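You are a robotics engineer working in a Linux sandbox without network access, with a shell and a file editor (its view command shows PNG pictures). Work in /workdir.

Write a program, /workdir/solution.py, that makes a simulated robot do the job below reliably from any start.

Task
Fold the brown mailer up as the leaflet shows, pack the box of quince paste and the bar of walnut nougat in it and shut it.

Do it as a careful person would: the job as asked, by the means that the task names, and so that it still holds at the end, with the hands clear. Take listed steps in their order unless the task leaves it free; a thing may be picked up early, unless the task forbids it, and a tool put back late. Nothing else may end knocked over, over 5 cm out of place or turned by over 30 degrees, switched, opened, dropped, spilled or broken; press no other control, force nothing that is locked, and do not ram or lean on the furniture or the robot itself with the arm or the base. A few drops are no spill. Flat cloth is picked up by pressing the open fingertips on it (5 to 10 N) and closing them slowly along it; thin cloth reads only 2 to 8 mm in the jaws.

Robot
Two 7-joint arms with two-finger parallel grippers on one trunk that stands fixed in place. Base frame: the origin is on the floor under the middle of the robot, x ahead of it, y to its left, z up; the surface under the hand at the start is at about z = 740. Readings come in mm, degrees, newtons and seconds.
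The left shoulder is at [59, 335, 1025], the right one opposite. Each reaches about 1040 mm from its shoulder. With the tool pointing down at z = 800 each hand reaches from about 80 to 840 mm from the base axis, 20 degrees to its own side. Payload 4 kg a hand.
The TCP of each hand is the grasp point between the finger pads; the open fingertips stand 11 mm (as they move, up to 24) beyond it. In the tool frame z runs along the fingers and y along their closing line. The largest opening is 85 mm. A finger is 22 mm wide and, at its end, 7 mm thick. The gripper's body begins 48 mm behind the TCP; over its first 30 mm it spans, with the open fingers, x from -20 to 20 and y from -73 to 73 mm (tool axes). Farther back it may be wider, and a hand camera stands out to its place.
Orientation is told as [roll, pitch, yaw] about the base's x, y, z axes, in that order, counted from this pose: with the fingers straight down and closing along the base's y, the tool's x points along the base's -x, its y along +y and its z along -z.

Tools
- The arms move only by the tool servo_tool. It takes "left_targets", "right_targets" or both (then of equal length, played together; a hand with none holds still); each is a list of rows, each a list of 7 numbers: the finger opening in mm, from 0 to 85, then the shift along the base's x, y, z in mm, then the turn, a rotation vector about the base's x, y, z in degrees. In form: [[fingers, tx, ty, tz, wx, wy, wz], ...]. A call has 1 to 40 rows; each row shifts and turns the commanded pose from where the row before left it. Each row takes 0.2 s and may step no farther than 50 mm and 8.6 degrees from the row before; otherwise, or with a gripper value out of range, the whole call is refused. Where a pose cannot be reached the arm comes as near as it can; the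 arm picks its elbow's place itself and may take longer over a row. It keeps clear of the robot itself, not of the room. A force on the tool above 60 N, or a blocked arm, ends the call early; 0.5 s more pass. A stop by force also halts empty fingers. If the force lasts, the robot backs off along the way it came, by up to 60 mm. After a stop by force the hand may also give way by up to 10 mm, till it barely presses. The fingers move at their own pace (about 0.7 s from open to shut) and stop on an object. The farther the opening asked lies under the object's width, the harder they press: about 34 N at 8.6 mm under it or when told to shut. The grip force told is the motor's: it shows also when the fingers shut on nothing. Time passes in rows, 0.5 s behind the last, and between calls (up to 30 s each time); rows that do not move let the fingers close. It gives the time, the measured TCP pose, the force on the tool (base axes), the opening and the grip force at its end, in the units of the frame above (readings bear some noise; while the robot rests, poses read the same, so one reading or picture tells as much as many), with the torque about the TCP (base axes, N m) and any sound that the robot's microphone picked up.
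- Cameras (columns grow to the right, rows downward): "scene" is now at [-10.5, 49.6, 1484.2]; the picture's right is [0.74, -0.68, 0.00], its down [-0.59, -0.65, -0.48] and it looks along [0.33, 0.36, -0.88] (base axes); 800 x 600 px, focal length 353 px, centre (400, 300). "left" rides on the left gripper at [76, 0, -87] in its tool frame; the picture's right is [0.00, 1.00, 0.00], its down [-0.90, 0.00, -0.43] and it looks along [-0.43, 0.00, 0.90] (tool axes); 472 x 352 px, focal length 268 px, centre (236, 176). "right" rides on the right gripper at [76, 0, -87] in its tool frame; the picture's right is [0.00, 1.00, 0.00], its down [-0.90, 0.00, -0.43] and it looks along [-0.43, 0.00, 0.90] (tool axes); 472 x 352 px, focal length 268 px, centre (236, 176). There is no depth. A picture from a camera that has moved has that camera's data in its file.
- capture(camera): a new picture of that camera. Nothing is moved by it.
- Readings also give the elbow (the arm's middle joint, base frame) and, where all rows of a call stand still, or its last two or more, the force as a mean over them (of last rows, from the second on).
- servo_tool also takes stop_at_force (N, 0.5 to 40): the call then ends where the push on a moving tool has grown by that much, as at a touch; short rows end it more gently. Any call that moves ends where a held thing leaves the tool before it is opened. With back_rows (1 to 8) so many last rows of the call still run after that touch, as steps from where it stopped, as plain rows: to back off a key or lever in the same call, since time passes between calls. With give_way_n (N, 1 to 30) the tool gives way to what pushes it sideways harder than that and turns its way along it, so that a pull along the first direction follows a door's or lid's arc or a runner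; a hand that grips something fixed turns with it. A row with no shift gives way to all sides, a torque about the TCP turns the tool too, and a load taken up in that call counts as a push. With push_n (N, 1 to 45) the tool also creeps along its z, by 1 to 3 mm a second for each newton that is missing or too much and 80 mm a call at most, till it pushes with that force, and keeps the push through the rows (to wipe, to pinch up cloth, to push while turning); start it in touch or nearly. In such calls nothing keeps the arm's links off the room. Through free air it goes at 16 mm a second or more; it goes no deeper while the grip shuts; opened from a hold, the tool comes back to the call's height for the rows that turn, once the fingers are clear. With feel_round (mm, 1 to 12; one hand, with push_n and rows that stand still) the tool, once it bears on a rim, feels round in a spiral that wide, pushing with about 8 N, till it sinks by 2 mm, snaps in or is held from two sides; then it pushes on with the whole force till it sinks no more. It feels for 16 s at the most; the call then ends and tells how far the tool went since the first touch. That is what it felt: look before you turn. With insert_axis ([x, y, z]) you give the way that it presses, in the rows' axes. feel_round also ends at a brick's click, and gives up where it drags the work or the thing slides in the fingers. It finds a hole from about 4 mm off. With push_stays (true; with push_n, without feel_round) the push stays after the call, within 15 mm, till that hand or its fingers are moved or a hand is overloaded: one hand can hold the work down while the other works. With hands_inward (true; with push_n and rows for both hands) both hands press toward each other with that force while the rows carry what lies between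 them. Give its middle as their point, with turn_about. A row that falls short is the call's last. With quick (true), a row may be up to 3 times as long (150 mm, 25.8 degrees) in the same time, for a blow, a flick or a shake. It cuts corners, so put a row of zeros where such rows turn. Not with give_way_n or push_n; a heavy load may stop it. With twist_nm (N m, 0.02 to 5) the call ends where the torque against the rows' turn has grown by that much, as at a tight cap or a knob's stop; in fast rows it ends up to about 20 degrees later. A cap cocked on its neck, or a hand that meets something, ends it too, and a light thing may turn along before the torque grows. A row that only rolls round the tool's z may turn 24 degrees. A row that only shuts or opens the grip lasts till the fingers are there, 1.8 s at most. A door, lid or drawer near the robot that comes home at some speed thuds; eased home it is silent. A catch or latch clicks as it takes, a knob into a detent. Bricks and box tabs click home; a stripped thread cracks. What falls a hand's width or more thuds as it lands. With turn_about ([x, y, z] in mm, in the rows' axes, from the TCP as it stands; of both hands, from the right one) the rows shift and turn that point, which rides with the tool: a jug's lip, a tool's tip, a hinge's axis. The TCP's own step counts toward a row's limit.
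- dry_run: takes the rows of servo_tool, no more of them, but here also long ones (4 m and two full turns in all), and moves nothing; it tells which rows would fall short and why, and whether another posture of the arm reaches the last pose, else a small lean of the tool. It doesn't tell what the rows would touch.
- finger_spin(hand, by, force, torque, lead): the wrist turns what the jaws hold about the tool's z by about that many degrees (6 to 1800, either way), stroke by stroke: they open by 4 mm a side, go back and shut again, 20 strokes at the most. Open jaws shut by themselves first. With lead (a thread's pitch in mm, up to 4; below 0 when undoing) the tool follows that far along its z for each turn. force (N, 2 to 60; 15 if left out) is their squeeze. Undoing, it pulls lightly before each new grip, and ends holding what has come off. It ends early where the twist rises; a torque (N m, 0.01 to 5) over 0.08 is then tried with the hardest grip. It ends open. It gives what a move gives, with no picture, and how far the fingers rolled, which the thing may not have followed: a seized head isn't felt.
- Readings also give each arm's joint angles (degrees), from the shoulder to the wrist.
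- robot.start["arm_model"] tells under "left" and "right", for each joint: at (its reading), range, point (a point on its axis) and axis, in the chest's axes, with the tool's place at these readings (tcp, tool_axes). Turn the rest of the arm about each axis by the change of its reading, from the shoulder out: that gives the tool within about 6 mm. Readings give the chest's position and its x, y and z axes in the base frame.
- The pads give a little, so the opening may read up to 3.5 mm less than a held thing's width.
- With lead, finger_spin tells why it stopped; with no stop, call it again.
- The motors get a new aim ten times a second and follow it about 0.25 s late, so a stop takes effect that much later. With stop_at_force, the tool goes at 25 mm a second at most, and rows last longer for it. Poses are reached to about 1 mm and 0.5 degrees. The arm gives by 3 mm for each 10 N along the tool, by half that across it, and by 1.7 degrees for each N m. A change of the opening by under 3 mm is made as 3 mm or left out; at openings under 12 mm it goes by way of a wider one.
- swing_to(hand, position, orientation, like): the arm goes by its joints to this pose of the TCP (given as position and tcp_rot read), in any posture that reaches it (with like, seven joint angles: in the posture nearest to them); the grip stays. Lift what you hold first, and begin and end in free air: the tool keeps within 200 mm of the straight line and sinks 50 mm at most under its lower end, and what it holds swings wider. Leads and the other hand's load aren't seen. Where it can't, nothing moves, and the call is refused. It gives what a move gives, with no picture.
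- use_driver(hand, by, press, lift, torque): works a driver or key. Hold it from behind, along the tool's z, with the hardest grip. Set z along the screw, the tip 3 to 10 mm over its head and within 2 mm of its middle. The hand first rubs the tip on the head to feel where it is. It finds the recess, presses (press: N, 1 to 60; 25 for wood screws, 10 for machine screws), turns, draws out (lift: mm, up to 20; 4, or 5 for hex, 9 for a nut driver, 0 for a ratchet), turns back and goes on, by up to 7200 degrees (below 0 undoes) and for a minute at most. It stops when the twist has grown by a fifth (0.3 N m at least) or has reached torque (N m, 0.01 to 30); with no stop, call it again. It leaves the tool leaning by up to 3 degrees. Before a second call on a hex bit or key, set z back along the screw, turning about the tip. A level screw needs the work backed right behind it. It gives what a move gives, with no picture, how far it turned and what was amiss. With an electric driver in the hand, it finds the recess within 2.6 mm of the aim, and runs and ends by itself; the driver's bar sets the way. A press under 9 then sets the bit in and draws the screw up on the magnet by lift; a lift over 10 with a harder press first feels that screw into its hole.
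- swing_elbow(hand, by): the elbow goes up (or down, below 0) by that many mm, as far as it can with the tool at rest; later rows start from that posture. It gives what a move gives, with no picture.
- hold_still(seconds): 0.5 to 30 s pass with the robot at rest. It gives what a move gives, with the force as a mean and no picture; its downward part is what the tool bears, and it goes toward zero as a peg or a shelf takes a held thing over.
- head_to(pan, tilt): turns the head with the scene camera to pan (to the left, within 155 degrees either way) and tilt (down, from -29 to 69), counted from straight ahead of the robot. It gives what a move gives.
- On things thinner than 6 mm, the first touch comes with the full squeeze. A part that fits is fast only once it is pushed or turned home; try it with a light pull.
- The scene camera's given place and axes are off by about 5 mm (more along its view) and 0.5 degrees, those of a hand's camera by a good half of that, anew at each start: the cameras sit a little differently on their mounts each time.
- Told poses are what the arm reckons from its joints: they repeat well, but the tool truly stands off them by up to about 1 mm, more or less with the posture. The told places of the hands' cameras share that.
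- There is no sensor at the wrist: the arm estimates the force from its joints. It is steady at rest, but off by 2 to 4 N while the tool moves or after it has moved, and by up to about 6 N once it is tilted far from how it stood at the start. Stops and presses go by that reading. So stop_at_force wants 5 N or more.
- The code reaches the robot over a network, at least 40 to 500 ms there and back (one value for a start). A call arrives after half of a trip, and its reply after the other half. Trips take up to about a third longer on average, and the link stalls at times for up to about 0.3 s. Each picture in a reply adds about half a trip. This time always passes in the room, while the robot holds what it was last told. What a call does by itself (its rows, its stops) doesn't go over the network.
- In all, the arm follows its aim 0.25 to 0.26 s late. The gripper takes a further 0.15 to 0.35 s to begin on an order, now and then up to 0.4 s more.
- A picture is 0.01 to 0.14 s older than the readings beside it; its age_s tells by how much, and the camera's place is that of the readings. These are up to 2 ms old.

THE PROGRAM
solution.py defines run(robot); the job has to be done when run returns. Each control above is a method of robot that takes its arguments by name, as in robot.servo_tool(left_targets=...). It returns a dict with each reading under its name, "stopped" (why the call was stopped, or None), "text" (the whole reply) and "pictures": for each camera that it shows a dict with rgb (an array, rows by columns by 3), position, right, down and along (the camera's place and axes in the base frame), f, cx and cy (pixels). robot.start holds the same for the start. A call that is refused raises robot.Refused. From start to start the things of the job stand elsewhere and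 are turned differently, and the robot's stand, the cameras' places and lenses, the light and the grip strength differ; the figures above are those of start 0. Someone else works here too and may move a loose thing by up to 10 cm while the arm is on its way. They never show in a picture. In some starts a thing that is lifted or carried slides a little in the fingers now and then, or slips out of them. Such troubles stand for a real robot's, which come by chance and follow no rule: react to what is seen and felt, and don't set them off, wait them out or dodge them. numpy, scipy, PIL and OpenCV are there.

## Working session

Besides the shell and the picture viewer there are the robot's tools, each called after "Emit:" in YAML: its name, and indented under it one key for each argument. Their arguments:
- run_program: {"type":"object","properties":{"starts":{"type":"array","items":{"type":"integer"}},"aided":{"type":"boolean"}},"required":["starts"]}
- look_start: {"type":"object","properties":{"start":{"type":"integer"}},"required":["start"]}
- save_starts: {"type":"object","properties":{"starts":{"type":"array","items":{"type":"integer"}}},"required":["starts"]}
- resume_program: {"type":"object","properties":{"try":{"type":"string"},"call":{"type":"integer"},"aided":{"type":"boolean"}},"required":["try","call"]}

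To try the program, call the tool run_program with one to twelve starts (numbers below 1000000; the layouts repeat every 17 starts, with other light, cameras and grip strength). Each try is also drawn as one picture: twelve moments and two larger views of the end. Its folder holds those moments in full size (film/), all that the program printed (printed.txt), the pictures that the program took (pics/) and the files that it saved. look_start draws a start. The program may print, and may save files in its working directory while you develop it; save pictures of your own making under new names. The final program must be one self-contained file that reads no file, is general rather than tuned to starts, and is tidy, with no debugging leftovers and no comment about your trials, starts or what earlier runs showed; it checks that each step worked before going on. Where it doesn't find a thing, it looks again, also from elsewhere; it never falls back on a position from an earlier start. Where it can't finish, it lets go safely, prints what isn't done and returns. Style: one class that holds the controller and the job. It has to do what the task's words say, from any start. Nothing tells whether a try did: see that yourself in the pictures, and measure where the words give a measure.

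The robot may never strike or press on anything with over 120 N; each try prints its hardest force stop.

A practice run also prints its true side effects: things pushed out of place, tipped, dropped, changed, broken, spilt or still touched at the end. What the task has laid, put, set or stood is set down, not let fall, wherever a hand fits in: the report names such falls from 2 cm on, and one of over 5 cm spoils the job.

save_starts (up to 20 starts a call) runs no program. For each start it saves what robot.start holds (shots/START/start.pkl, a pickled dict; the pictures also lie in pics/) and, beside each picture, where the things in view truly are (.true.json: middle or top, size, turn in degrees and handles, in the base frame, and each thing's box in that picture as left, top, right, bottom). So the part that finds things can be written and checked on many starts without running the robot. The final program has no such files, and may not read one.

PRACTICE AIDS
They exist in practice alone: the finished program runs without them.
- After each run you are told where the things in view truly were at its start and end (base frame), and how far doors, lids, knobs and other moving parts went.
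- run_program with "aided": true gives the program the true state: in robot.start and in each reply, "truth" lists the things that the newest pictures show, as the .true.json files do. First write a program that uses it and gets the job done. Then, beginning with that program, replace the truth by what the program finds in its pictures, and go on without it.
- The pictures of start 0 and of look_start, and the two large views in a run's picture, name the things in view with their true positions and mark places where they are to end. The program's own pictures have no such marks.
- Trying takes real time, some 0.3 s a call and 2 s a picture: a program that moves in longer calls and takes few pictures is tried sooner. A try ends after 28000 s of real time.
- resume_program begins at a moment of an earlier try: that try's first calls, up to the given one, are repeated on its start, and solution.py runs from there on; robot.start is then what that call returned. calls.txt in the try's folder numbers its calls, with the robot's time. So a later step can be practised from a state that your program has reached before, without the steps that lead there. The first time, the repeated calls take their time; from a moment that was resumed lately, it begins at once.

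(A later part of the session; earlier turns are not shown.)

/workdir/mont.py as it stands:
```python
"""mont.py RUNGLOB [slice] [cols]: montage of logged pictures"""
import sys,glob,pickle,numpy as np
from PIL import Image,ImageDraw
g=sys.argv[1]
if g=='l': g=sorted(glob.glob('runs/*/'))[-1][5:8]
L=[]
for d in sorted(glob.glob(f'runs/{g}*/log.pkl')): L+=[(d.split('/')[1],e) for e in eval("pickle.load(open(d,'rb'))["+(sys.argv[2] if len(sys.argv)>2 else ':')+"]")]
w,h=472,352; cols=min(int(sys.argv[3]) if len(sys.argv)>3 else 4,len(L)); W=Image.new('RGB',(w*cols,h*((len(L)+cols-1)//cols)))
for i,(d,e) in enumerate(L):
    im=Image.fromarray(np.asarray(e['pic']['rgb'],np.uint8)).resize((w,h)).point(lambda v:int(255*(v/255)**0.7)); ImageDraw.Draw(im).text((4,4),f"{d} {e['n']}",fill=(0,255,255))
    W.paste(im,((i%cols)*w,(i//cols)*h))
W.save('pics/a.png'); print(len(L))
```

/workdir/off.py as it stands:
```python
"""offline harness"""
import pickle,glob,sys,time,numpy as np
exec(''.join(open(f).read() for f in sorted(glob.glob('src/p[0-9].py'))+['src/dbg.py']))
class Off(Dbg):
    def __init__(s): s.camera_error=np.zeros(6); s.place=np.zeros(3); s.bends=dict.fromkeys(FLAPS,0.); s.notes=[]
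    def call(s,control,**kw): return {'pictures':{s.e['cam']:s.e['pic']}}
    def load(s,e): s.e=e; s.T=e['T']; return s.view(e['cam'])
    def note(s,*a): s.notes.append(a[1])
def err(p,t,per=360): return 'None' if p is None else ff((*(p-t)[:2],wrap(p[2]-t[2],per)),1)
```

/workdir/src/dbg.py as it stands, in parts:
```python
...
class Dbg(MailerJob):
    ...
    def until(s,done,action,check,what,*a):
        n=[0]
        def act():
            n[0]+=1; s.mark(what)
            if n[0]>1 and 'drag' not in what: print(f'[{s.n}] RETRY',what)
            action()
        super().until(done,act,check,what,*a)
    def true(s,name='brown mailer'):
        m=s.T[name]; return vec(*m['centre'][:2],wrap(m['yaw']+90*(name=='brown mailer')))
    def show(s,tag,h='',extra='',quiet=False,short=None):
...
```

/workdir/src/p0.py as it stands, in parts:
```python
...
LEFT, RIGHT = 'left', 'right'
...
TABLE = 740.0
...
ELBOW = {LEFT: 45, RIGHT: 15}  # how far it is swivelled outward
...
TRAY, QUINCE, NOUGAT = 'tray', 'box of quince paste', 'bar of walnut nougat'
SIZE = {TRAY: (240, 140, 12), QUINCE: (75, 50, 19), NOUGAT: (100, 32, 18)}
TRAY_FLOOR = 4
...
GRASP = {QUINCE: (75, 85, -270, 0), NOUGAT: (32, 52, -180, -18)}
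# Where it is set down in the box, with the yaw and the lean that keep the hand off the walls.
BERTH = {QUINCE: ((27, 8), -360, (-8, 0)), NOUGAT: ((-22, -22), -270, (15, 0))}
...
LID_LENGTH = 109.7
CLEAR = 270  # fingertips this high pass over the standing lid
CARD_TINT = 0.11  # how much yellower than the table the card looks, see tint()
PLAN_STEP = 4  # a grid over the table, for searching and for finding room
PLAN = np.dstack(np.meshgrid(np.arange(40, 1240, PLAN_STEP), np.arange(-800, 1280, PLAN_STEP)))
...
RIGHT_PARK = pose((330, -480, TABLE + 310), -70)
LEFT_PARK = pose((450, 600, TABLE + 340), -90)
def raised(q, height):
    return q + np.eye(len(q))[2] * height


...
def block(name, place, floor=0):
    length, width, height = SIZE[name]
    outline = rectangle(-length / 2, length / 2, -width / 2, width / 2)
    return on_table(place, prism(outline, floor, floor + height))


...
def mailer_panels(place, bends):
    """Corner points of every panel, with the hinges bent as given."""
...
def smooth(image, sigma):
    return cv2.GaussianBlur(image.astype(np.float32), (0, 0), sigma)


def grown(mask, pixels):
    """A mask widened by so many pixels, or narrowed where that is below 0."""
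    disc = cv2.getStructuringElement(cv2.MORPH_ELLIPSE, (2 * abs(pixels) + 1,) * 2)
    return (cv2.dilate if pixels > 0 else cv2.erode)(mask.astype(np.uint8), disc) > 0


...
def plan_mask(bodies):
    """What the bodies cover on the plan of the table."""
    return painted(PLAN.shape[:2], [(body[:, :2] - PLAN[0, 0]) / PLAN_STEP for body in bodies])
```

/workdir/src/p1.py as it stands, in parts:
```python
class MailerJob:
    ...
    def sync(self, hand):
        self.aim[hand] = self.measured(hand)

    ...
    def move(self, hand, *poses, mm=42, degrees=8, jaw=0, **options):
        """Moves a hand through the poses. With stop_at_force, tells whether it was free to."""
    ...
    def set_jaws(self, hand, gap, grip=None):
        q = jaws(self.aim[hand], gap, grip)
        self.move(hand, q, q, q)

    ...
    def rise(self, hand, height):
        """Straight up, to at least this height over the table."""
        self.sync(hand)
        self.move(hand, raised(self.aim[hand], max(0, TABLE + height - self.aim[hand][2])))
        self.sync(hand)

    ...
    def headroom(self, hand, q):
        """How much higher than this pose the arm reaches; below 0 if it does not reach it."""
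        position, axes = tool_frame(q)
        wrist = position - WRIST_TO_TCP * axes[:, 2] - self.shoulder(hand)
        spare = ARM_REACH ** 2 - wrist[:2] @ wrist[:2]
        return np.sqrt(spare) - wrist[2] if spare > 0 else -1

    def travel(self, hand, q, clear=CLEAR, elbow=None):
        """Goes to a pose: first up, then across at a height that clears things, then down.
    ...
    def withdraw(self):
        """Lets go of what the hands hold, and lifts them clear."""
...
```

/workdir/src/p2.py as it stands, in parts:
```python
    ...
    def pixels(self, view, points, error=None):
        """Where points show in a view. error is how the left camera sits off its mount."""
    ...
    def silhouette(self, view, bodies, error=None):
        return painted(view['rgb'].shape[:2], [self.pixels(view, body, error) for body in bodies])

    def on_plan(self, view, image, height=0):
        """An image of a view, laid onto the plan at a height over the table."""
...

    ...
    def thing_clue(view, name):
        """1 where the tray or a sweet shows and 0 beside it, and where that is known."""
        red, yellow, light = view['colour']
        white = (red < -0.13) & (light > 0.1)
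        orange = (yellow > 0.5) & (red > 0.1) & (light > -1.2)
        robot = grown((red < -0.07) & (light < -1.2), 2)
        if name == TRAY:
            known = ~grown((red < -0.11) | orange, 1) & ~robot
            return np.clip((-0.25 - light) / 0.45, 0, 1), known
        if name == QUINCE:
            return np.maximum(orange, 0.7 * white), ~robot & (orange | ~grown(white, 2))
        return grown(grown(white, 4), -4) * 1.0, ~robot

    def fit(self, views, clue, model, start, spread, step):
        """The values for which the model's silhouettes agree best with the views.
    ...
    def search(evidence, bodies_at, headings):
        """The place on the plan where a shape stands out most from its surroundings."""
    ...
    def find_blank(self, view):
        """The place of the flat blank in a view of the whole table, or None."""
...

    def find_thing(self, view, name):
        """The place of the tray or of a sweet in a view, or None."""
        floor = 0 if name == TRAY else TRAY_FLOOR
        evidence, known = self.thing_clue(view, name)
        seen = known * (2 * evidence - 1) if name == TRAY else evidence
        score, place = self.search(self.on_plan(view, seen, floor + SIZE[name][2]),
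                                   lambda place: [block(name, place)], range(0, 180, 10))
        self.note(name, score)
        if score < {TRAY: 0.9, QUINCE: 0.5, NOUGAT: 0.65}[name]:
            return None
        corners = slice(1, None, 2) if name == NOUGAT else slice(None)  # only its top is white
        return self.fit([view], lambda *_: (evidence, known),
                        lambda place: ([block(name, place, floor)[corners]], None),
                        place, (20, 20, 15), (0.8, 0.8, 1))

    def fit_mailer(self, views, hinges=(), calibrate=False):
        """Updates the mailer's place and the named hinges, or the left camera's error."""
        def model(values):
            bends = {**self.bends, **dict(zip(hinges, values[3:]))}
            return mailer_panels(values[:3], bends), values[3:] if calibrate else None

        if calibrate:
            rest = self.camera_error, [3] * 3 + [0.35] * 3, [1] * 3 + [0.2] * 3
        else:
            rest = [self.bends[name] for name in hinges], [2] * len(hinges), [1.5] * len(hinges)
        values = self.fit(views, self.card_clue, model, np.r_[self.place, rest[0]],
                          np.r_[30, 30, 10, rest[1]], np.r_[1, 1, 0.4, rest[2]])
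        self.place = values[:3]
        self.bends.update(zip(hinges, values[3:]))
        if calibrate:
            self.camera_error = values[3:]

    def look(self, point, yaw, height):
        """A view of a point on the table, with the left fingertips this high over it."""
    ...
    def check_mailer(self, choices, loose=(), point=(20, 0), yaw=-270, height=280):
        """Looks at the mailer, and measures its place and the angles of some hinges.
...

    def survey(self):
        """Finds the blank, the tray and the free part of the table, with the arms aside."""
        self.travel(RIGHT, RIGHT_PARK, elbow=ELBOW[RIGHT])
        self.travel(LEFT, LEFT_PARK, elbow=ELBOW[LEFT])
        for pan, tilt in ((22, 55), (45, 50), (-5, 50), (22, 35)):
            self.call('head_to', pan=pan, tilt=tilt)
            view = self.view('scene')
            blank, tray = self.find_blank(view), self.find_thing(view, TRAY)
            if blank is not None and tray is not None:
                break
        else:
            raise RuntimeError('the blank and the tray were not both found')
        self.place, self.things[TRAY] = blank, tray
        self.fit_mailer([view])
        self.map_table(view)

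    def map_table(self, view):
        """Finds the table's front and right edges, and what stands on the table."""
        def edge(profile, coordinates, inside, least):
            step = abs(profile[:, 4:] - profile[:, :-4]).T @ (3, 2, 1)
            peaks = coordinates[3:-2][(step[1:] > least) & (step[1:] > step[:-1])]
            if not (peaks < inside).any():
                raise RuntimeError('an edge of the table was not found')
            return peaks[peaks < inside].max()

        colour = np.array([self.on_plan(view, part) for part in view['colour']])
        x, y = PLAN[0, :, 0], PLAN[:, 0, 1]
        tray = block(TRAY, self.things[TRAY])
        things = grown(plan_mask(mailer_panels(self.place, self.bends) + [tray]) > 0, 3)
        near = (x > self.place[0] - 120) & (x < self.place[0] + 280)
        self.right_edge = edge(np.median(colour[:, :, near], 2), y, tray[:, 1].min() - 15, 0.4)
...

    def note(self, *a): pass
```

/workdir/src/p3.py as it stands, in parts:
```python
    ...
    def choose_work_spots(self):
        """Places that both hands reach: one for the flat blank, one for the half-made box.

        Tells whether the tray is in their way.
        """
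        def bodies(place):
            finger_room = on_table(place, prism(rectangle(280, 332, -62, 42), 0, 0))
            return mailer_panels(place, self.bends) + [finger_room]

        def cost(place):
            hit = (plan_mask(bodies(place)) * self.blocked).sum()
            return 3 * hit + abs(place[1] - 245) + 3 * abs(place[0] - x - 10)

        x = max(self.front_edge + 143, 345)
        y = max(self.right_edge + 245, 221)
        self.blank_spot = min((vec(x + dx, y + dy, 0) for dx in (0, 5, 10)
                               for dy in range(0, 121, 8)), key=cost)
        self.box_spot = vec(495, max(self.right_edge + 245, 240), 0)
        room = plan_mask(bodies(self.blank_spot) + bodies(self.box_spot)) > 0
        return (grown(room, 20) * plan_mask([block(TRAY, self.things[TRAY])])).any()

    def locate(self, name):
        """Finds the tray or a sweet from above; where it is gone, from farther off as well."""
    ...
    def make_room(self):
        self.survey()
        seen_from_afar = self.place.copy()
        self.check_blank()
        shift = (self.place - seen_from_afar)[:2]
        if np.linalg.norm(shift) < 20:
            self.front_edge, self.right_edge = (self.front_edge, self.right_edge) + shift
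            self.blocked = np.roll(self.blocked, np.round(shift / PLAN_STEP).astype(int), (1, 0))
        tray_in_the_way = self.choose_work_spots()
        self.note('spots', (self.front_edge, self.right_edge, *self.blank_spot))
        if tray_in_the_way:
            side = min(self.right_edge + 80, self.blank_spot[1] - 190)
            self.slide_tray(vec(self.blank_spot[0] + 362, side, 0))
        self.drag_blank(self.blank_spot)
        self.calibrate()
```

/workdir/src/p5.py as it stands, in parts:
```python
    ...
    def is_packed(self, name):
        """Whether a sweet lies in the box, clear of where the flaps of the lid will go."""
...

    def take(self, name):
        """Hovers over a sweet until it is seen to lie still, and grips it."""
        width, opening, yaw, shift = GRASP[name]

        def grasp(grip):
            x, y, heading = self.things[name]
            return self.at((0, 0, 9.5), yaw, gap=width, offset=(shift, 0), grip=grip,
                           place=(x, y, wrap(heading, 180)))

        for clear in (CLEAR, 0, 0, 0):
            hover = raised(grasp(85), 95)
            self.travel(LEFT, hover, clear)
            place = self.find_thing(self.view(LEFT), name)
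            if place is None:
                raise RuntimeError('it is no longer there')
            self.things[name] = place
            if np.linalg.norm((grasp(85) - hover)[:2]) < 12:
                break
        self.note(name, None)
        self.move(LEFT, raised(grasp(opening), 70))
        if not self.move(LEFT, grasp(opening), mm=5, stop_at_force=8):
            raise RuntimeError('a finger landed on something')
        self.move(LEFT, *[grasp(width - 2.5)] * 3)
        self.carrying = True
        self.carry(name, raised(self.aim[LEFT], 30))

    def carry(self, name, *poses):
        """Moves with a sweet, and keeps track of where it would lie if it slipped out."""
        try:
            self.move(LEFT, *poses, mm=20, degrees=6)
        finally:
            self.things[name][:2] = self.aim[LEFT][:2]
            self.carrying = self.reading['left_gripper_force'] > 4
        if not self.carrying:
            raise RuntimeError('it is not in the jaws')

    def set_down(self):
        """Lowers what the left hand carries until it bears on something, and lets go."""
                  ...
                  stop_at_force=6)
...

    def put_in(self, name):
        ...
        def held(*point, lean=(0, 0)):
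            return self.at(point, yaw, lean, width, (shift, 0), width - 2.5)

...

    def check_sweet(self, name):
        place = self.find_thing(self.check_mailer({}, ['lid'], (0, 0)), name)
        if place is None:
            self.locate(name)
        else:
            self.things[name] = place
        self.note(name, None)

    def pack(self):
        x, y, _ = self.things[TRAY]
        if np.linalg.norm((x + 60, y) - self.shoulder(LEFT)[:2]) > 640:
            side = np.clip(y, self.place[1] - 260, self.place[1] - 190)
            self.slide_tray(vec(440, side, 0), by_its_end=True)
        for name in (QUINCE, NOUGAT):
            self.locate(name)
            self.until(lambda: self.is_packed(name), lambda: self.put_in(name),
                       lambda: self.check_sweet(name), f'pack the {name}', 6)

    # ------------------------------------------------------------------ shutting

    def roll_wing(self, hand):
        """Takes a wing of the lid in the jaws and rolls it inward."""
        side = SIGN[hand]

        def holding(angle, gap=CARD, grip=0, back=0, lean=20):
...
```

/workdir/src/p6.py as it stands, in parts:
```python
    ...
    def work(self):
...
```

View /workdir/pics/b.png

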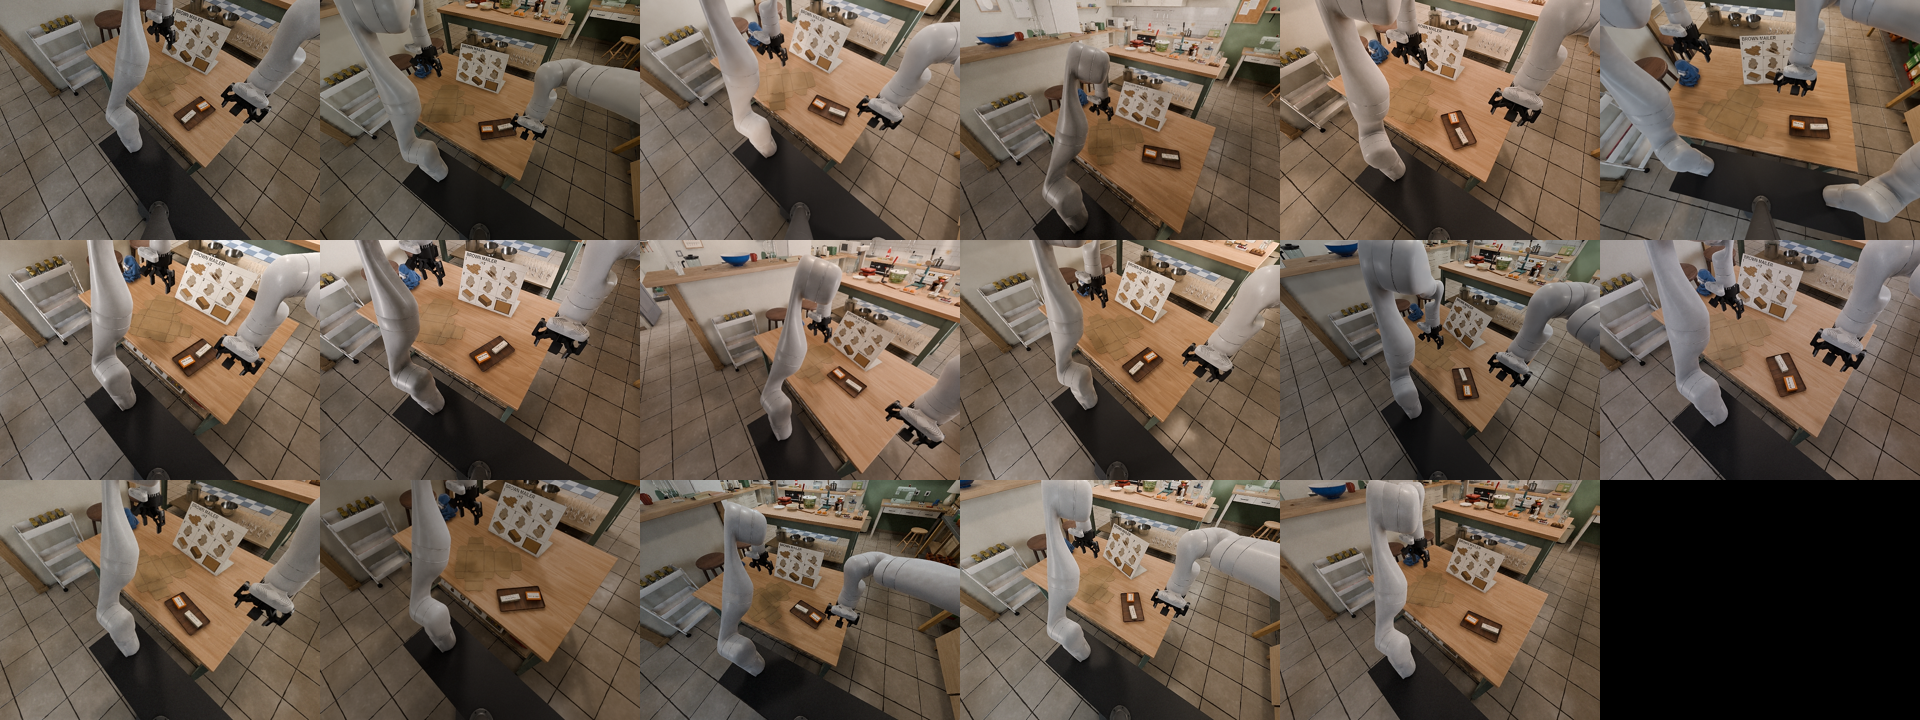

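View /workdir/pics/a.png

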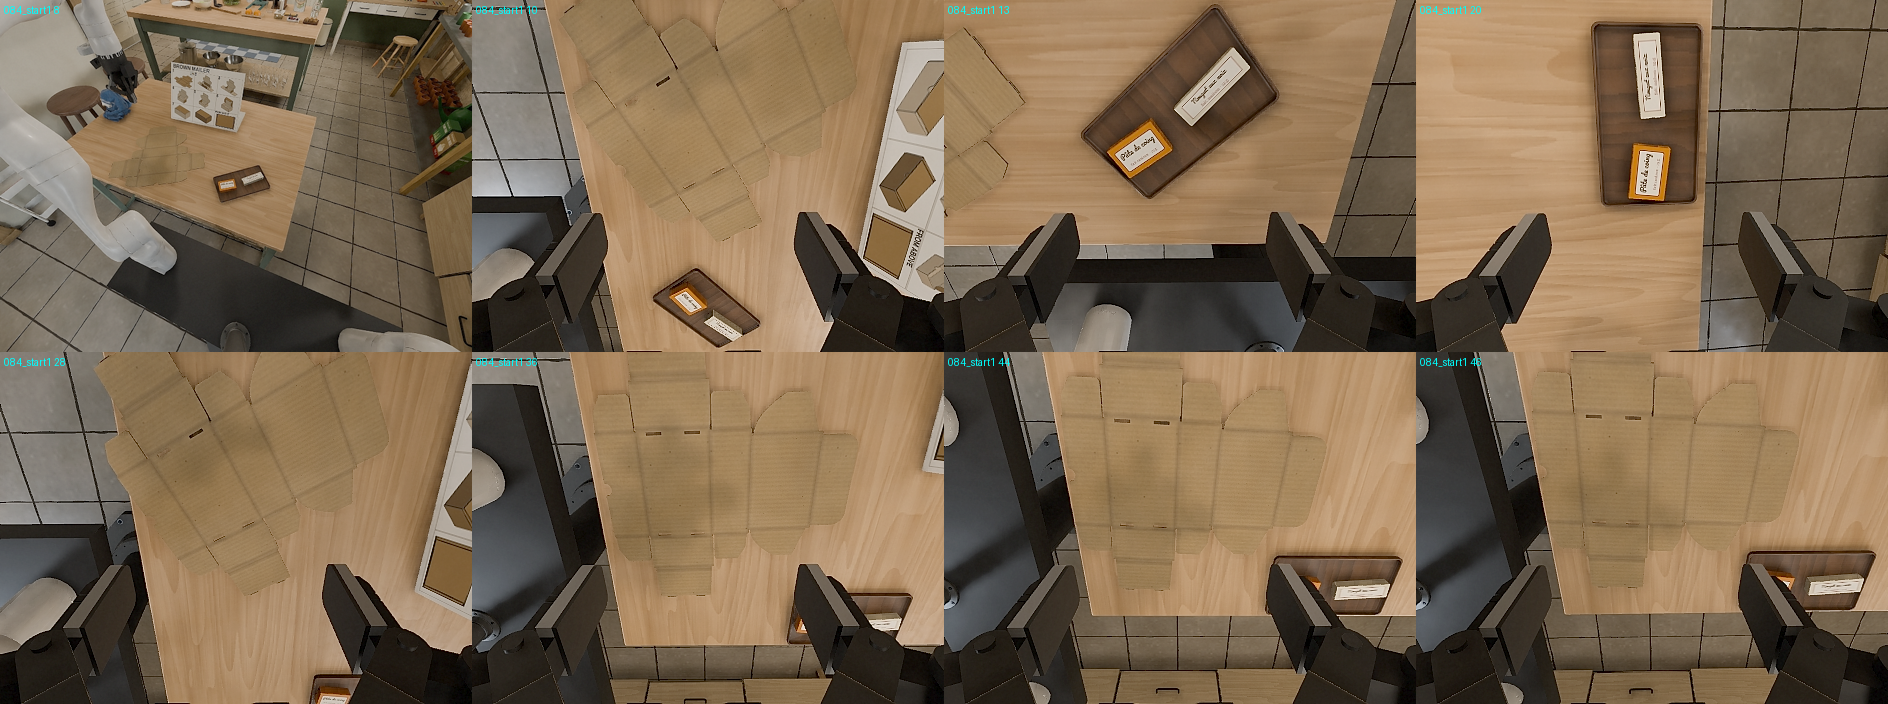

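```bash
cd /workdir && python - <<'E'
p=open('src/p2.py').read()
old=p[p.index("    def survey(self):"):p.index("    def note(self")]
new='''    def survey(self):
        """Finds the blank, the tray and what stands on the table, with the arms aside."""
        self.travel(RIGHT, RIGHT_PARK, elbow=ELBOW[RIGHT])
        self.travel(LEFT, LEFT_PARK, elbow=ELBOW[LEFT])
        for pan, tilt in ((22, 55), (45, 50), (-5, 50), (22, 35)):
            self.call('head_to', pan=pan, tilt=tilt)
            view = self.view('scene')
            blank, tray = self.find_blank(view), self.find_thing(view, TRAY)
            if blank is not None and tray is not None:
                break
        else:
            raise RuntimeError('the blank and the tray were not both found')
        self.place, self.things[TRAY] = blank, tray
        self.fit_mailer([view])
        known = grown(plan_mask(mailer_panels(self.place, self.bends) + [block(TRAY, tray)]) > 0, 3)
        standing = (smooth(self.on_plan(view, view['colour'][0]), 1) < -0.14) & ~known
        self.blocked = grown(grown(standing, 8), -8)

    def find_table_edges(self):
        """Looks how near the table's front and right edges come to where the hands work."""
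        view = self.look(WORK_AREA, -90, 340)
        floor = self.on_plan(view, view['colour'][0] < -0.07)
        x, y = PLAN[0, :, 0], PLAN[:, 0, 1]
        ahead = floor[abs(y - WORK_AREA[1] - 80) < 100].mean(0) > 0.8
        beside = floor[:, abs(x - WORK_AREA[0]) < 80].mean(1) > 0.8
        self.front_edge = x[ahead & (x < WORK_AREA[0])].max(initial=x[0]) + PLAN_STEP / 2
        self.right_edge = y[beside & (y < WORK_AREA[1])].max(initial=y[0]) + PLAN_STEP / 2
        self.on_top = (PLAN > (self.front_edge, self.right_edge)).all(2)

'''
p=p.replace(old,new)
p=p.replace('''        white = (red < -0.13) & (light > 0.1)
        orange = (yellow > 0.5) & (red > 0.1) & (light > -1.2)
        robot = grown((red < -0.07) & (light < -1.2), 2)
''','''        white = (red < -0.09) & (light > -0.45)
        orange = (yellow > 0.5) & (red > 0.1) & (light > -1.2)
        robot = grown((red < -0.07) & (light < -1.2), 2)
''')
p=p.replace('''        if name == QUINCE:
            return np.maximum(orange, 0.7 * white), ~robot & (orange | ~grown(white, 2))
        return grown(grown(white, 4), -4) * 1.0, ~robot
''','''        robot = grown(grown(robot, -4), 12)
        white &= ~robot
        if name == QUINCE:
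            return np.maximum(orange, 0.7 * white), ~robot & (orange | ~grown(white, 2))
        return grown(grown(white, 4), -4) * 1.0, ~robot
''')
old=p[p.index("    def find_thing(self"):p.index("    def fit_mailer")]
new='''    def find_thing(self, view, name):
        """The place of the tray, or of a sweet near the tray or the mailer, or None."""
        evidence, known = self.thing_clue(view, name)
        if name == TRAY:
            floor, seen = 0, self.on_plan(view, known * (2 * evidence - 1), SIZE[name][2])
        else:
            distance = np.minimum(*[np.linalg.norm(PLAN - place[:2], axis=2)
                                    for place in (self.place, self.things[TRAY])])
            floor, seen = TRAY_FLOOR, self.on_plan(view, evidence, TRAY_FLOOR + SIZE[name][2])
            seen = np.where(self.on_top & (distance < 260), seen, 0.5)
        score, place = self.search(seen, lambda place: [block(name, place)], range(0, 180, 10))
        self.note(name, score)
        if score < {TRAY: 0.9, QUINCE: 0.5, NOUGAT: 0.65}[name]:
            return None
        return self.fit([view], lambda *_: (evidence, known),
                        lambda place: ([block(name, place, floor)], None),
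                        place, (20, 20, 15), (0.8, 0.8, 1))

'''
p=p.replace(old,new)
open('src/p2.py','w').write(p)
p=open('src/p0.py').read()
p=p.replace("CLEAR = 270 ","WORK_AREA = (450, 170)  # on the table, within easy reach of both hands\nCLEAR = 270 ")
open('src/p0.py','w').write(p)
p=open('src/p3.py').read()
old=p[p.index("        shift = (self.place - seen_from_afar)"):p.index("        tray_in_the_way = ")]
new='''        shift = (self.place - seen_from_afar)[:2]
        if np.linalg.norm(shift) < 20:
            self.blocked = np.roll(self.blocked, np.round(shift / PLAN_STEP).astype(int), (1, 0))
        self.find_table_edges()
'''
p=p.replace(old,new)
p=p.replace("hit = (plan_mask(bodies(place)) * self.blocked).sum()","hit = (plan_mask(bodies(place)) * blocked).sum()")
p=p.replace("""        x = max(self.front_edge + 143, 345)
        y = max(self.right_edge + 245, 221)
""","""        blocked = self.blocked & grown(self.on_top, -12)
        x = max(self.front_edge + 143, 345)
        y = max(self.right_edge + 255, 221)
""")
open('src/p3.py','w').write(p)
E
cat > w8.py <<'E'
from off import *
c=Off()
for run in sys.argv[1:]:
  L=pickle.load(open(glob.glob(f'runs/{run}*/log.pkl')[0],'rb'))
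  fe,re={'1':(250,-62),'45':(255,-70)}[run.split('start')[1]]
  c.on_top=(PLAN>(fe,re)).all(2)
  for e in L[-30:]:
    if e['n']<255 or e['n']>426 or 'walnut sweets tray' not in e['T']: continue
    v=c.load(e); c.camera_error=e['err']; c.place=e['place']; out=f"{run} {e['n']}"
    c.things={TRAY:c.true('walnut sweets tray')}
    for name in (NOUGAT,QUINCE):
        c.notes=[]; p=c.find_thing(v,name); out+=f" {name[7:13]} {c.notes[0]:.2f} {err(p,c.true(name),180)} {'' if name in e['seen'] else 'unseen'}"
    print(out)
E
python w8.py 084_start45 084_start1
```

```text
084_start45 262 walnut 0.90 (0.9,-0.9,0.2)  quince 0.70 (-0.5,-1.2,0.6) 
084_start45 264 walnut 0.90 (1.0,-0.9,0.1)  quince 0.70 (-0.4,-0.9,-0.1) 
084_start45 267 walnut 0.90 (2.5,-2.0,0.0)  quince 0.74 (-0.0,-2.1,-0.0) 
084_start45 281 walnut 0.56 None  quince 0.75 (-2.0,1.2,-0.2) 
084_start45 284 walnut 0.90 (0.8,-0.8,0.0)  quince 0.71 (-1.1,10.4,-0.7) 
084_start45 286 walnut 0.90 (1.7,-1.0,0.1)  quince 0.39 None 
084_start45 297 walnut 0.89 (-0.2,-0.3,0.2)  quince 0.64 (-1.6,0.7,0.4) 
084_start1 267 walnut 0.46 None  quince 0.31 None 
084_start1 288 walnut 0.37 None  quince 0.27 None 
084_start1 340 walnut 0.37 None  quince 0.27 None 
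084_start1 385 walnut 0.39 None  quince 0.27 None 
084_start1 388 walnut 0.88 (1.3,0.6,0.1)  quince 0.73 (1.5,0.1,-0.5) 
084_start1 398 walnut 0.88 (1.0,0.5,0.2)  quince 0.72 (1.5,0.9,0.1) 
084_start1 400 walnut 0.88 (1.2,0.4,0.2)  quince 0.72 (1.7,0.8,0.0) 
084_start1 403 walnut 0.91 (2.0,-1.4,0.3)  quince 0.73 (2.1,-0.7,0.1) 
084_start1 411 walnut 0.43 None  quince 0.27 None 
084_start1 414 walnut 0.60 None  quince 0.69 (1.9,0.7,0.8) 
084_start1 417 walnut 0.89 (3.2,-1.2,0.3)  quince 0.69 (1.5,-1.2,0.8) 
084_start1 423 walnut 0.43 None  quince 0.27 None 
084_start1 426 walnut 0.80 (0.6,0.8,0.2)  quince 0.68 (1.4,0.6,0.4) 
```

```bash
cd /workdir && python - <<'E'
p=open('src/p5.py').read()
p=p.replace("""        if not self.move(LEFT, grasp(opening), mm=5, stop_at_force=8):
            raise RuntimeError('a finger landed on something')
        self.move(LEFT, *[grasp(width - 2.5)] * 3)
""","""        self.move(LEFT, grasp(opening), mm=5, stop_at_force=8)
        if self.aim[LEFT][2] > TABLE + 14:
            raise RuntimeError('a finger landed on something')
        self.set_jaws(LEFT, width, width - SQUEEZE)
""")
p=p.replace("(shift, 0), width - 2.5)","(shift, 0), width - SQUEEZE)")
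p=p.replace("self.reading['left_gripper_force'] > 4","self.reading['left_gripper_force'] > 3")
old=p[p.index("        for name in (QUINCE, NOUGAT):\n            self.locate(name)"):p.index("    # ------------------------------------------------------------------ shutting")]
new='''        for name in (QUINCE, NOUGAT):
            self.locate(name)
        for name in (QUINCE, NOUGAT) * 4:  # by turns, as one may lie in the way of the other
            with suppress(RuntimeError):
                self.until(lambda: self.is_packed(name), lambda: self.put_in(name),
                           self.check_sweets, f'pack the {name}', 1)
        for name in (QUINCE, NOUGAT):
            if not self.is_packed(name):
                raise RuntimeError(f'could not pack the {name}')

'''
p=p.replace(old,new)
old=p[p.index("    def check_sweet(self, name):"):p.index("    def pack(self):")]
new='''    def check_sweets(self):
        """Looks into the box, and seeks elsewhere what is not seen there."""
        view = self.check_mailer({}, ['lid'], (0, 0))
        for name in (QUINCE, NOUGAT):
            place = self.find_thing(view, name)
            if place is not None:
                self.things[name] = place
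            if place is None or not self.is_packed(name):
                self.locate(name)
            self.note(name, None)

'''
p=p.replace(old,new)
open('src/p5.py','w').write(p)
p=open('src/p0.py').read()
p=p.replace("# Where it is set down in the box","SQUEEZE = 4  # how far under its size the jaws are told to close\n# Where it is set down in the box")
open('src/p0.py','w').write(p)
p=open('src/p1.py').read()
p=p.replace('''        """Straight up, to at least this height over the table."""
        self.sync(hand)
        self.move(hand, raised(self.aim[hand], max(0, TABLE + height - self.aim[hand][2])))
''','''        """Straight up, to at least this height over the table or as far as the arm reaches."""
        self.sync(hand)
        q = self.aim[hand]
        self.move(hand, raised(q, max(0, min(TABLE + height - q[2], self.headroom(hand, q)))))
''')
open('src/p1.py','w').write(p)
E
cat > ex/g1.py <<'E'
SQUEEZE=20
def job(c):
    c.survey(); c.find_table_edges(); print('edges',c.front_edge,c.right_edge)
    for name in (QUINCE,NOUGAT):
        c.locate(name); c.take(name); c.show('held','left'); c.call('hold_still',seconds=10); c.set_down()
    c.withdraw()
E
./mk g1
```

```text
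(no output)
```

Emit:
run_program:
  starts: [4]
  aided: true

```text
start 4: the program ran to its end; ended at 37 s after 17 calls; force stops 0; side effects: none; picture: runs/085_start4/film.png
truly, at the start (base frame, mm): brown mailer middle [404.0, 585.0, 741.0], turned -81.0 degrees; box of quince paste middle [480.0, 243.0, 753.0], turned -135.0 degrees; brown mailer inside top [408.0, 585.0, 743.0], turned -81.0 degrees; bar of walnut nougat middle [402.0, 147.0, 753.0], turned -124.0 degrees; brown mailer right outer wall middle [424.0, 460.0, 741.0], turned to -0.0 degrees (shut 90.0, open 0.0); brown mailer right wall top middle [430.0, 425.0, 741.0], turned to 0.0 degrees (shut 90.0, open 0.0); brown mailer right inner wall middle [435.0, 390.0, 741.0], turned to 0.0 degrees (shut 90.0, open 0.0); brown mailer right back ear middle [509.0, 485.0, 741.0], turned to 0.0 degrees (shut 90.0, open 0.0); brown mailer right front ear middle [336.0, 457.0, 741.0], turned to -0.0 degrees (shut 90.0, open 0.0); brown mailer back wall middle [492.0, 599.0, 741.0], turned to -0.0 degrees (shut 90.0, open 0.0); brown mailer front wall middle [317.0, 571.0, 741.0], turned to 0.0 degrees (shut 90.0, open 0.0); brown mailer right lid wing middle [595.0, 508.0, 741.0], turned to 0.0 degrees (shut 90.0, open 0.0); walnut sweets tray middle [437.0, 190.0, 746.0], turned 141.0 degrees; brown mailer lid middle [578.0, 613.0, 741.0], turned to -0.0 degrees (shut 90.0, open 0.0); brown mailer left outer wall middle [384.0, 709.0, 741.0], turned to -0.0 degrees (shut 90.0, open 0.0); brown mailer left back ear middle [472.0, 712.0, 741.0], turned to 0.0 degrees (shut 90.0, open 0.0)
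truly, at the end (base frame, mm): brown mailer middle [404.0, 585.0, 741.0], turned -81.0 degrees; box of quince paste middle [480.0, 243.0, 753.0], turned -135.0 degrees; brown mailer inside top [408.0, 585.0, 743.0], turned -81.0 degrees; bar of walnut nougat middle [402.0, 147.0, 753.0], turned -124.0 degrees; brown mailer back wall middle [492.0, 599.0, 741.0], turned to -0.0 degrees (shut 90.0, open 0.0); brown mailer left back ear middle [472.0, 712.0, 741.0], turned to 0.0 degrees (shut 90.0, open 0.0); brown mailer left outer wall middle [384.0, 709.0, 741.0], turned to -0.0 degrees (shut 90.0, open 0.0); brown mailer right back ear middle [509.0, 485.0, 741.0], turned to 0.0 degrees (shut 90.0, open 0.0); brown mailer lid middle [578.0, 613.0, 741.0], turned to -0.0 degrees (shut 90.0, open 0.0); brown mailer front wall middle [317.0, 571.0, 741.0], turned to 0.0 degrees (shut 90.0, open 0.0); brown mailer right outer wall middle [424.0, 460.0, 741.0], turned to -0.0 degrees (shut 90.0, open 0.0); brown mailer left wall top middle [378.0, 745.0, 741.0], turned to 0.0 degrees (shut 90.0, open 0.0); brown mailer left lid wing middle [562.0, 718.0, 741.0], turned to 0.0 degrees (shut 90.0, open 0.0); brown mailer right lid wing middle [595.0, 508.0, 741.0], turned to 0.0 degrees (shut 90.0, open 0.0); brown mailer left front ear middle [299.0, 684.0, 741.0], turned to -0.0 degrees (shut 90.0, open 0.0); brown mailer right wall top middle [430.0, 425.0, 741.0], turned to 0.0 degrees (shut 90.0, open 0.0)
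truly, parts that move: brown mailer right outer wall turns from 90 (shut) to 0 (open) degrees: -0 at the start, -0 to -0 on the way, -0 at the end; brown mailer right wall top turns from 90 (shut) to 0 (open) degrees: 0 at the start, 0 to 0 on the way, 0 at the end; brown mailer right inner wall turns from 90 (shut) to 0 (open) degrees: 0 at the start, 0 to 0 on the way, 0 at the end; brown mailer right back ear turns from 90 (shut) to 0 (open) degrees: 0 at the start, 0 to 0 on the way, 0 at the end; brown mailer right front ear turns from 90 (shut) to 0 (open) degrees: -0 at the start, -0 to -0 on the way, -0 at the end; brown mailer back wall turns from 90 (shut) to 0 (open) degrees: -0 at the start, -0 to -0 on the way, -0 at the end; brown mailer front wall turns from 90 (shut) to 0 (open) degrees: 0 at the start, 0 to 0 on the way, 0 at the end; brown mailer right lid wing turns from 90 (shut) to 0 (open) degrees: 0 at the start, 0 to 0 on the way, 0 at the end
edges 242.0 -94.0
GAVE UP the box of quince paste was not found
```

```bash
cd /workdir && cat runs/085*/moves.txt | cut -c1-120; python mont.py 085 : 5
```

```text
[1] swing r(330.4,-479.7,341.3) F(-1,1,1) g85.3/0 | d(404,585,9) (-106,10,-87,97,10,83,128)
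[2] survey:598 r(329.1,-480.0,310.0) F(1,2,2) g0.0/31 | d(404,585,9) 
[3] survey:599 l(431.1,455.7,340.2) F(1,0,-0) g85.3/0 | d(404,585,9) 
[4] swing l(449.5,600.0,353.3) F(0,-2,-0) g85.3/0 | d(404,585,9) (-67,34,-65,66,31,96,-79)
[5] survey:599 l(450.5,599.8,340.2) F(-0,-1,-0) g0.0/36 | d(404,585,9) 
[8] look:574 l(-22.3,-389.7,339.6) F(-0,-0,0) g85.3/0 | d(-10,-8,0) 
[10] swing l(-17.9,-403.3,339.2) F(0,0,1) g85.3/0 | d(-10,-8,0) (-24,31,-75,80,30,92,-48)
[11] look:574 l(-17.7,-403.8,270.6) F(-1,1,0) g85.3/0 | d(-10,-8,0) 
[13] look:574 l(9.1,-408.1,379.2) F(1,2,2) g85.3/0 | d(-10,-8,0) 
[15] swing l(36.4,1.6,392.9) F(2,-2,1) g85.3/0 | d(-10,-8,0) (-64,33,-62,58,30,103,-77)
[16] locate:671 l(36.4,0.9,339.8) F(1,0,2) g0.0/35 | d(-10,-8,0) 
[17] ---- gave up
5
```

View /workdir/pics/a.png

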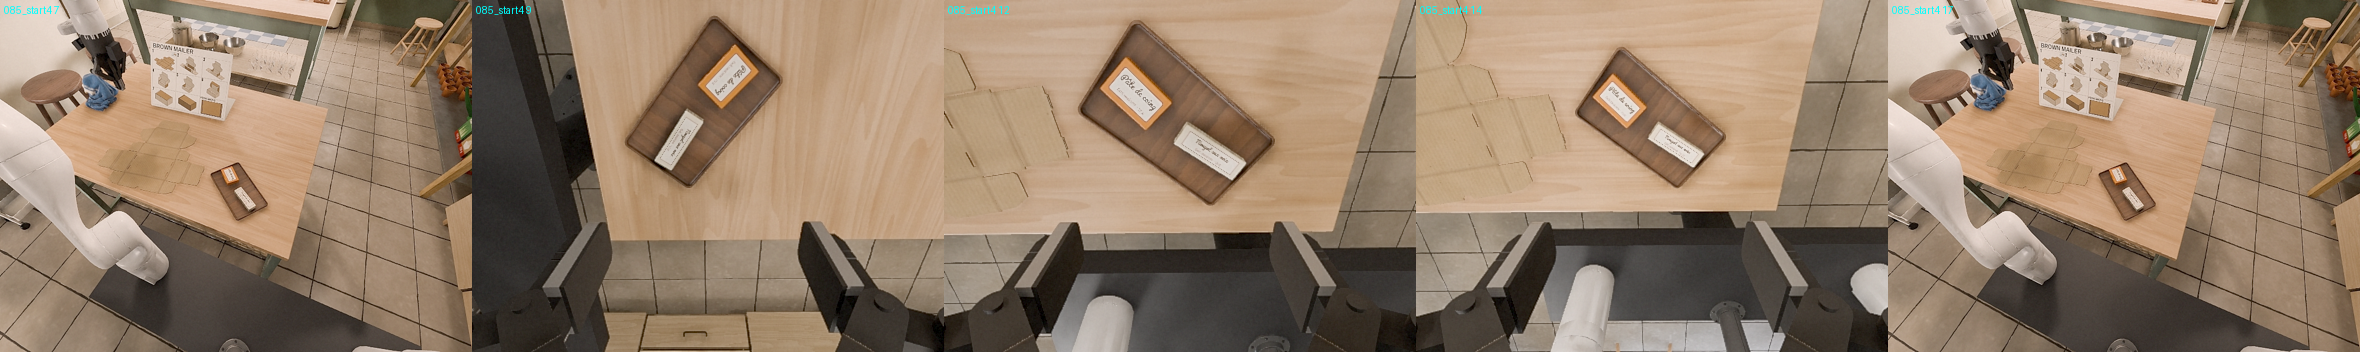

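```bash
cd /workdir && cat > w9.py <<'E'
from off import *
import json
c=Off()
def stats(tag,v,T):
    c.T=T
    if QUINCE not in T: return
    t=c.true(QUINCE); top=c.silhouette(v,[block(QUINCE,t,4)[1::2]])>0.99
    if top.sum()<900: return
    rim=top&~grown(top,-4); 
    red,yel,light=v['colour']; o=rim&(yel>np.percentile(yel[rim],50))
    out=f'{tag} orange r{np.percentile(red[o],(20,50)).round(2)} y{np.percentile(yel[o],(20,50)).round(2)} l{np.median(light[o]):.2f}'
    n=grown(c.silhouette(v,[block(NOUGAT,c.true(NOUGAT),4)[1::2]])>0.99,-2)
    if n.sum()>100: out+=f' | white r{np.percentile(red[n],(50,80)).round(2)} y{np.median(yel[n]):.2f} l{np.percentile(light[n],(20,50)).round(2)}'
    if 'walnut sweets tray' in T:
        tr=grown(c.silhouette(v,[block(TRAY,c.true('walnut sweets tray'))])>0.99,-5)&(light<-.4)
        if tr.sum()>100: out+=f' | tray r{np.percentile(red[tr],(20,50,90)).round(2)} y{np.percentile(yel[tr],(50,90)).round(2)} l{np.median(light[tr]):.2f}'
    print(out); return True
seen=set()
for f in sorted(glob.glob('runs/0[678]*/log.pkl'))[::-1]:
    st=f.split('/')[1].split('_')[1]
    if st in seen: continue
    try: L=pickle.load(open(f,'rb'))
    except Exception: continue
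    for e in L:
        if isinstance(e,dict) and e.get('cam')=='left' and QUINCE in e.get('seen',[]):
            if stats(f.split('/')[1],c.load(e),e['T']): seen.add(st); break
for n in range(17):
    S=pickle.load(open(f'shots/{n}/start.pkl','rb'))
    for cam in('right',):
        d=json.load(open(f'shots/{n}/pics/000_{cam}.true.json')); T={t['name']:t for t in (d if isinstance(d,list) else d.get('things',d))}
        if QUINCE in T and NOUGAT in T:
            try: stats(f'shot{n}{cam}',c.load(dict(cam=cam,pic=S['pictures'][cam],T=T)),T)
            except RuntimeError as x: print(n,x)
E
python w9.py
```

```text
085_start4 orange r[0.28 0.29] y[0.63 0.68] l-0.21 | white r[-0.18 -0.17] y-0.20 l[0.17 0.23] | tray r[0.12 0.15 0.2 ] y[0.11 0.2 ] l-0.86
084_start45 orange r[0.34 0.36] y[1.66 1.92] l-0.31 | white r[-0.22 -0.21] y-0.28 l[0.33 0.41] | tray r[0.11 0.15 0.19] y[0.07 0.12] l-0.96
084_start1 orange r[0.29 0.31] y[1.02 1.39] l-0.17 | white r[-0.23 -0.2 ] y-0.31 l[0.13 0.42] | tray r[0.07 0.1  0.19] y[0.   0.21] l-0.96
074_start37 orange r[0.27 0.29] y[0.57 0.63] l-0.18 | white r[-0.2  -0.18] y-0.23 l[0.17 0.28] | tray r[0.08 0.11 0.23] y[0.04 0.29] l-0.83
074_start25 orange r[0.28 0.29] y[0.71 0.82] l-0.16 | tray r[0.07 0.09 0.16] y[-0.03  0.08] l-0.86
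074_start22 orange r[0.26 0.27] y[0.75 0.79] l-0.10 | white r[-0.22 -0.2 ] y-0.27 l[0.26 0.36] | tray r[0.09 0.14 0.24] y[0.12 0.35] l-0.86
shot0right orange r[0.28 0.29] y[0.88 1.  ] l-0.17 | white r[-0.21 -0.2 ] y-0.26 l[0.31 0.37]
shot1right orange r[0.32 0.33] y[1.55 1.81] l-0.24 | white r[-0.23 -0.22] y-0.32 l[0.35 0.41] | tray r[0.01 0.1  0.18] y[0.04 0.21] l-0.95
shot2right orange r[0.25 0.26] y[0.36 0.4 ] l-0.17 | white r[-0.19 -0.18] y-0.20 l[0.28 0.32]
shot4right orange r[0.25 0.26] y[0.42 0.47] l-0.19 | white r[-0.18 -0.17] y-0.22 l[0.26 0.3 ] | tray r[0.09 0.11 0.19] y[0.06 0.19] l-0.71
shot5right orange r[0.31 0.32] y[1.32 1.58] l-0.21 | white r[-0.25 -0.23] y-0.33 l[0.42 0.48] | tray r[0.07 0.11 0.17] y[0.03 0.12] l-0.89
shot6right orange r[0.28 0.29] y[0.88 0.95] l-0.14 | white r[-0.2   0.08] y-0.25 l[-2.06 -0.63] | tray r[0.07 0.1  0.26] y[-0.    0.28] l-0.79
shot7right orange r[0.25 0.26] y[0.76 0.81] l-0.06 | white r[-0.24 -0.23] y-0.30 l[0.4  0.45] | tray r[0.07 0.11 0.16] y[0.01 0.09] l-0.81
shot9right orange r[0.29 0.31] y[0.76 1.07] l-0.30 | white r[-0.23 -0.22] y-0.29 l[0.34 0.38]
shot10right orange r[0.3  0.31] y[0.9  1.04] l-0.20 | white r[-0.22 -0.22] y-0.27 l[0.35 0.38] | tray r[0.07 0.09 0.18] y[-0.01  0.11] l-0.80
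shot11right orange r[0.28 0.29] y[0.6  0.67] l-0.18 | white r[-0.19 -0.18] y-0.21 l[0.28 0.34]
shot12right orange r[0.31 0.32] y[1.07 1.27] l-0.23 | white r[-0.21 -0.2 ] y-0.26 l[0.3  0.35] | tray r[0.12 0.16 0.19] y[0.1  0.16] l-0.94
shot14right orange r[0.27 0.28] y[0.89 0.99] l-0.15 | white r[-0.24 -0.22] y-0.32 l[0.35 0.42]
shot15right orange r[0.2  0.24] y[0.22 0.34] l-0.27 | white r[-0.17 -0.16] y-0.20 l[0.21 0.29] | tray r[0.09 0.12 0.23] y[0.06 0.24] l-0.72
```

```bash
cd /workdir && python - <<'E'
p=open('src/p2.py').read()
p=p.replace('''        white = (red < -0.09) & (light > -0.45)
        orange = (yellow > 0.5) & (red > 0.1) & (light > -1.2)
''','''        white = (red + yellow < -0.18) & (light > -0.45)
        orange = (red > 0.16) & (yellow + light / 2 > 0.1) & (light > -1.2)
''')
p=p.replace("floor = self.on_plan(view, view['colour'][0] < -0.07)","floor = self.on_plan(view, view['colour'][:2].sum(0) < -0.14)")
open('src/p2.py','w').write(p)
E
cat > w10.py <<'E'
from off import *
import json
c=Off(); c.on_top=np.ones(PLAN.shape[:2],bool)
rows=[]
for n in map(int,sys.argv[1:]):
    S=pickle.load(open(f'shots/{n}/start.pkl','rb')); cam='right'
    d=json.load(open(f'shots/{n}/pics/000_{cam}.true.json')); T={t['name']:t for t in (d if isinstance(d,list) else d.get('things',d))}
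    if QUINCE in T and NOUGAT in T:
        v=c.load(dict(cam=cam,pic=S['pictures'][cam],T=T)); c.place=c.true(QUINCE); c.things={TRAY:c.true(NOUGAT)}
        c.on_top=np.linalg.norm(PLAN-(c.place[:2]+c.things[TRAY][:2])/2,axis=2)<170
        out=f'{n}'
        for name in (NOUGAT,QUINCE):
            px=c.pixels(v,block(name,c.true(name),4)); full=(px.min()>0)&(px[:,0].max()<472)&(px[:,1].max()<352)&~((px[:,1]>205)&(abs(px[:,0]-236)>90)).any()
            if full: c.notes=[]; p=c.find_thing(v,name); out+=f" {name[7:8]} {c.notes[0]:.2f} {err(p,c.true(name),180)}"
        rows.append(out)
print(' | '.join(rows))
E
python w8.py 084_start45 | cut -c12-; python w10.py $(seq 0 16)
```

```text
 262 walnut 0.90 (0.9,-0.9,0.2)  quince 0.72 (-0.7,-1.1,0.5) 
 264 walnut 0.90 (1.0,-0.9,0.1)  quince 0.73 (-0.6,-0.9,-0.0) 
 267 walnut 0.90 (2.4,-1.9,0.1)  quince 0.75 (-0.3,-2.1,-0.2) 
 281 walnut 0.57 None  quince 0.77 (-2.0,1.0,0.1) 
 284 walnut 0.90 (0.8,-0.8,0.0)  quince 0.74 (-1.3,10.4,-0.8) 
 286 walnut 0.90 (1.7,-1.0,0.1)  quince 0.39 None 
 297 walnut 0.88 (-0.3,-0.5,-0.5)  quince 0.66 (-1.6,0.7,0.6) 
0 w 0.92 (2.0,3.3,-0.3) | 1 q 0.73 (2.7,1.9,-1.6) | 2 w 0.92 (2.8,1.2,-0.2) q 0.68 (-0.2,4.0,-3.0) | 3 | 4 w 0.90 (-1.7,-2.9,-0.5) q 0.67 (1.1,-1.0,-0.8) | 5 w 0.96 (0.8,-5.6,-0.8) q 0.68 (-0.3,-0.8,-0.0) | 6 q 0.71 (2.2,4.8,-0.8) | 7 q 0.70 (2.6,1.1,0.5) | 8 | 9 w 0.97 (-0.9,7.8,0.7) | 10 w 0.95 (-0.2,-0.4,0.5) q 0.71 (-1.0,-1.2,0.0) | 11 w 0.96 (0.9,6.3,-0.1) q 0.74 (-0.8,4.5,-0.2) | 12 w 0.90 (-0.5,-2.0,0.8) | 13 | 14 | 15 w 0.90 (2.5,-1.4,-0.4) | 16
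```

Emit:
save_starts:
  starts: [100,101,102,103,104,105,106,107,108,109,110,111,112,113,114,115,116,117,118,119]

```text
shots/100: start.pkl, pics/000_scene.true.json, pics/000_right.true.json, pics/000_left.true.json
shots/101: start.pkl, pics/000_scene.true.json, pics/000_right.true.json, pics/000_left.true.json
shots/102: start.pkl, pics/000_scene.true.json, pics/000_right.true.json, pics/000_left.true.json
shots/103: start.pkl, pics/000_scene.true.json, pics/000_right.true.json, pics/000_left.true.json
shots/104: start.pkl, pics/000_scene.true.json, pics/000_right.true.json, pics/000_left.true.json
shots/105: start.pkl, pics/000_scene.true.json, pics/000_right.true.json, pics/000_left.true.json
shots/106: start.pkl, pics/000_scene.true.json, pics/000_right.true.json, pics/000_left.true.json
shots/107: start.pkl, pics/000_scene.true.json, pics/000_right.true.json, pics/000_left.true.json
shots/108: start.pkl, pics/000_scene.true.json, pics/000_right.true.json, pics/000_left.true.json
shots/109: start.pkl, pics/000_scene.true.json, pics/000_right.true.json, pics/000_left.true.json
shots/110: start.pkl, pics/000_scene.true.json, pics/000_right.true.json, pics/000_left.true.json
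shots/111: start.pkl, pics/000_scene.true.json, pics/000_right.true.json, pics/000_left.true.json
shots/112: start.pkl, pics/000_scene.true.json, pics/000_right.true.json, pics/000_left.true.json
shots/113: start.pkl, pics/000_scene.true.json, pics/000_right.true.json, pics/000_left.true.json
shots/114: start.pkl, pics/000_scene.true.json, pics/000_right.true.json, pics/000_left.true.json
shots/115: start.pkl, pics/000_scene.true.json, pics/000_right.true.json, pics/000_left.true.json
shots/116: start.pkl, pics/000_scene.true.json, pics/000_right.true.json, pics/000_left.true.json
shots/117: start.pkl, pics/000_scene.true.json, pics/000_right.true.json, pics/000_left.true.json
shots/118: start.pkl, pics/000_scene.true.json, pics/000_right.true.json, pics/000_left.true.json
shots/119: start.pkl, pics/000_scene.true.json, pics/000_right.true.json, pics/000_left.true.json
```

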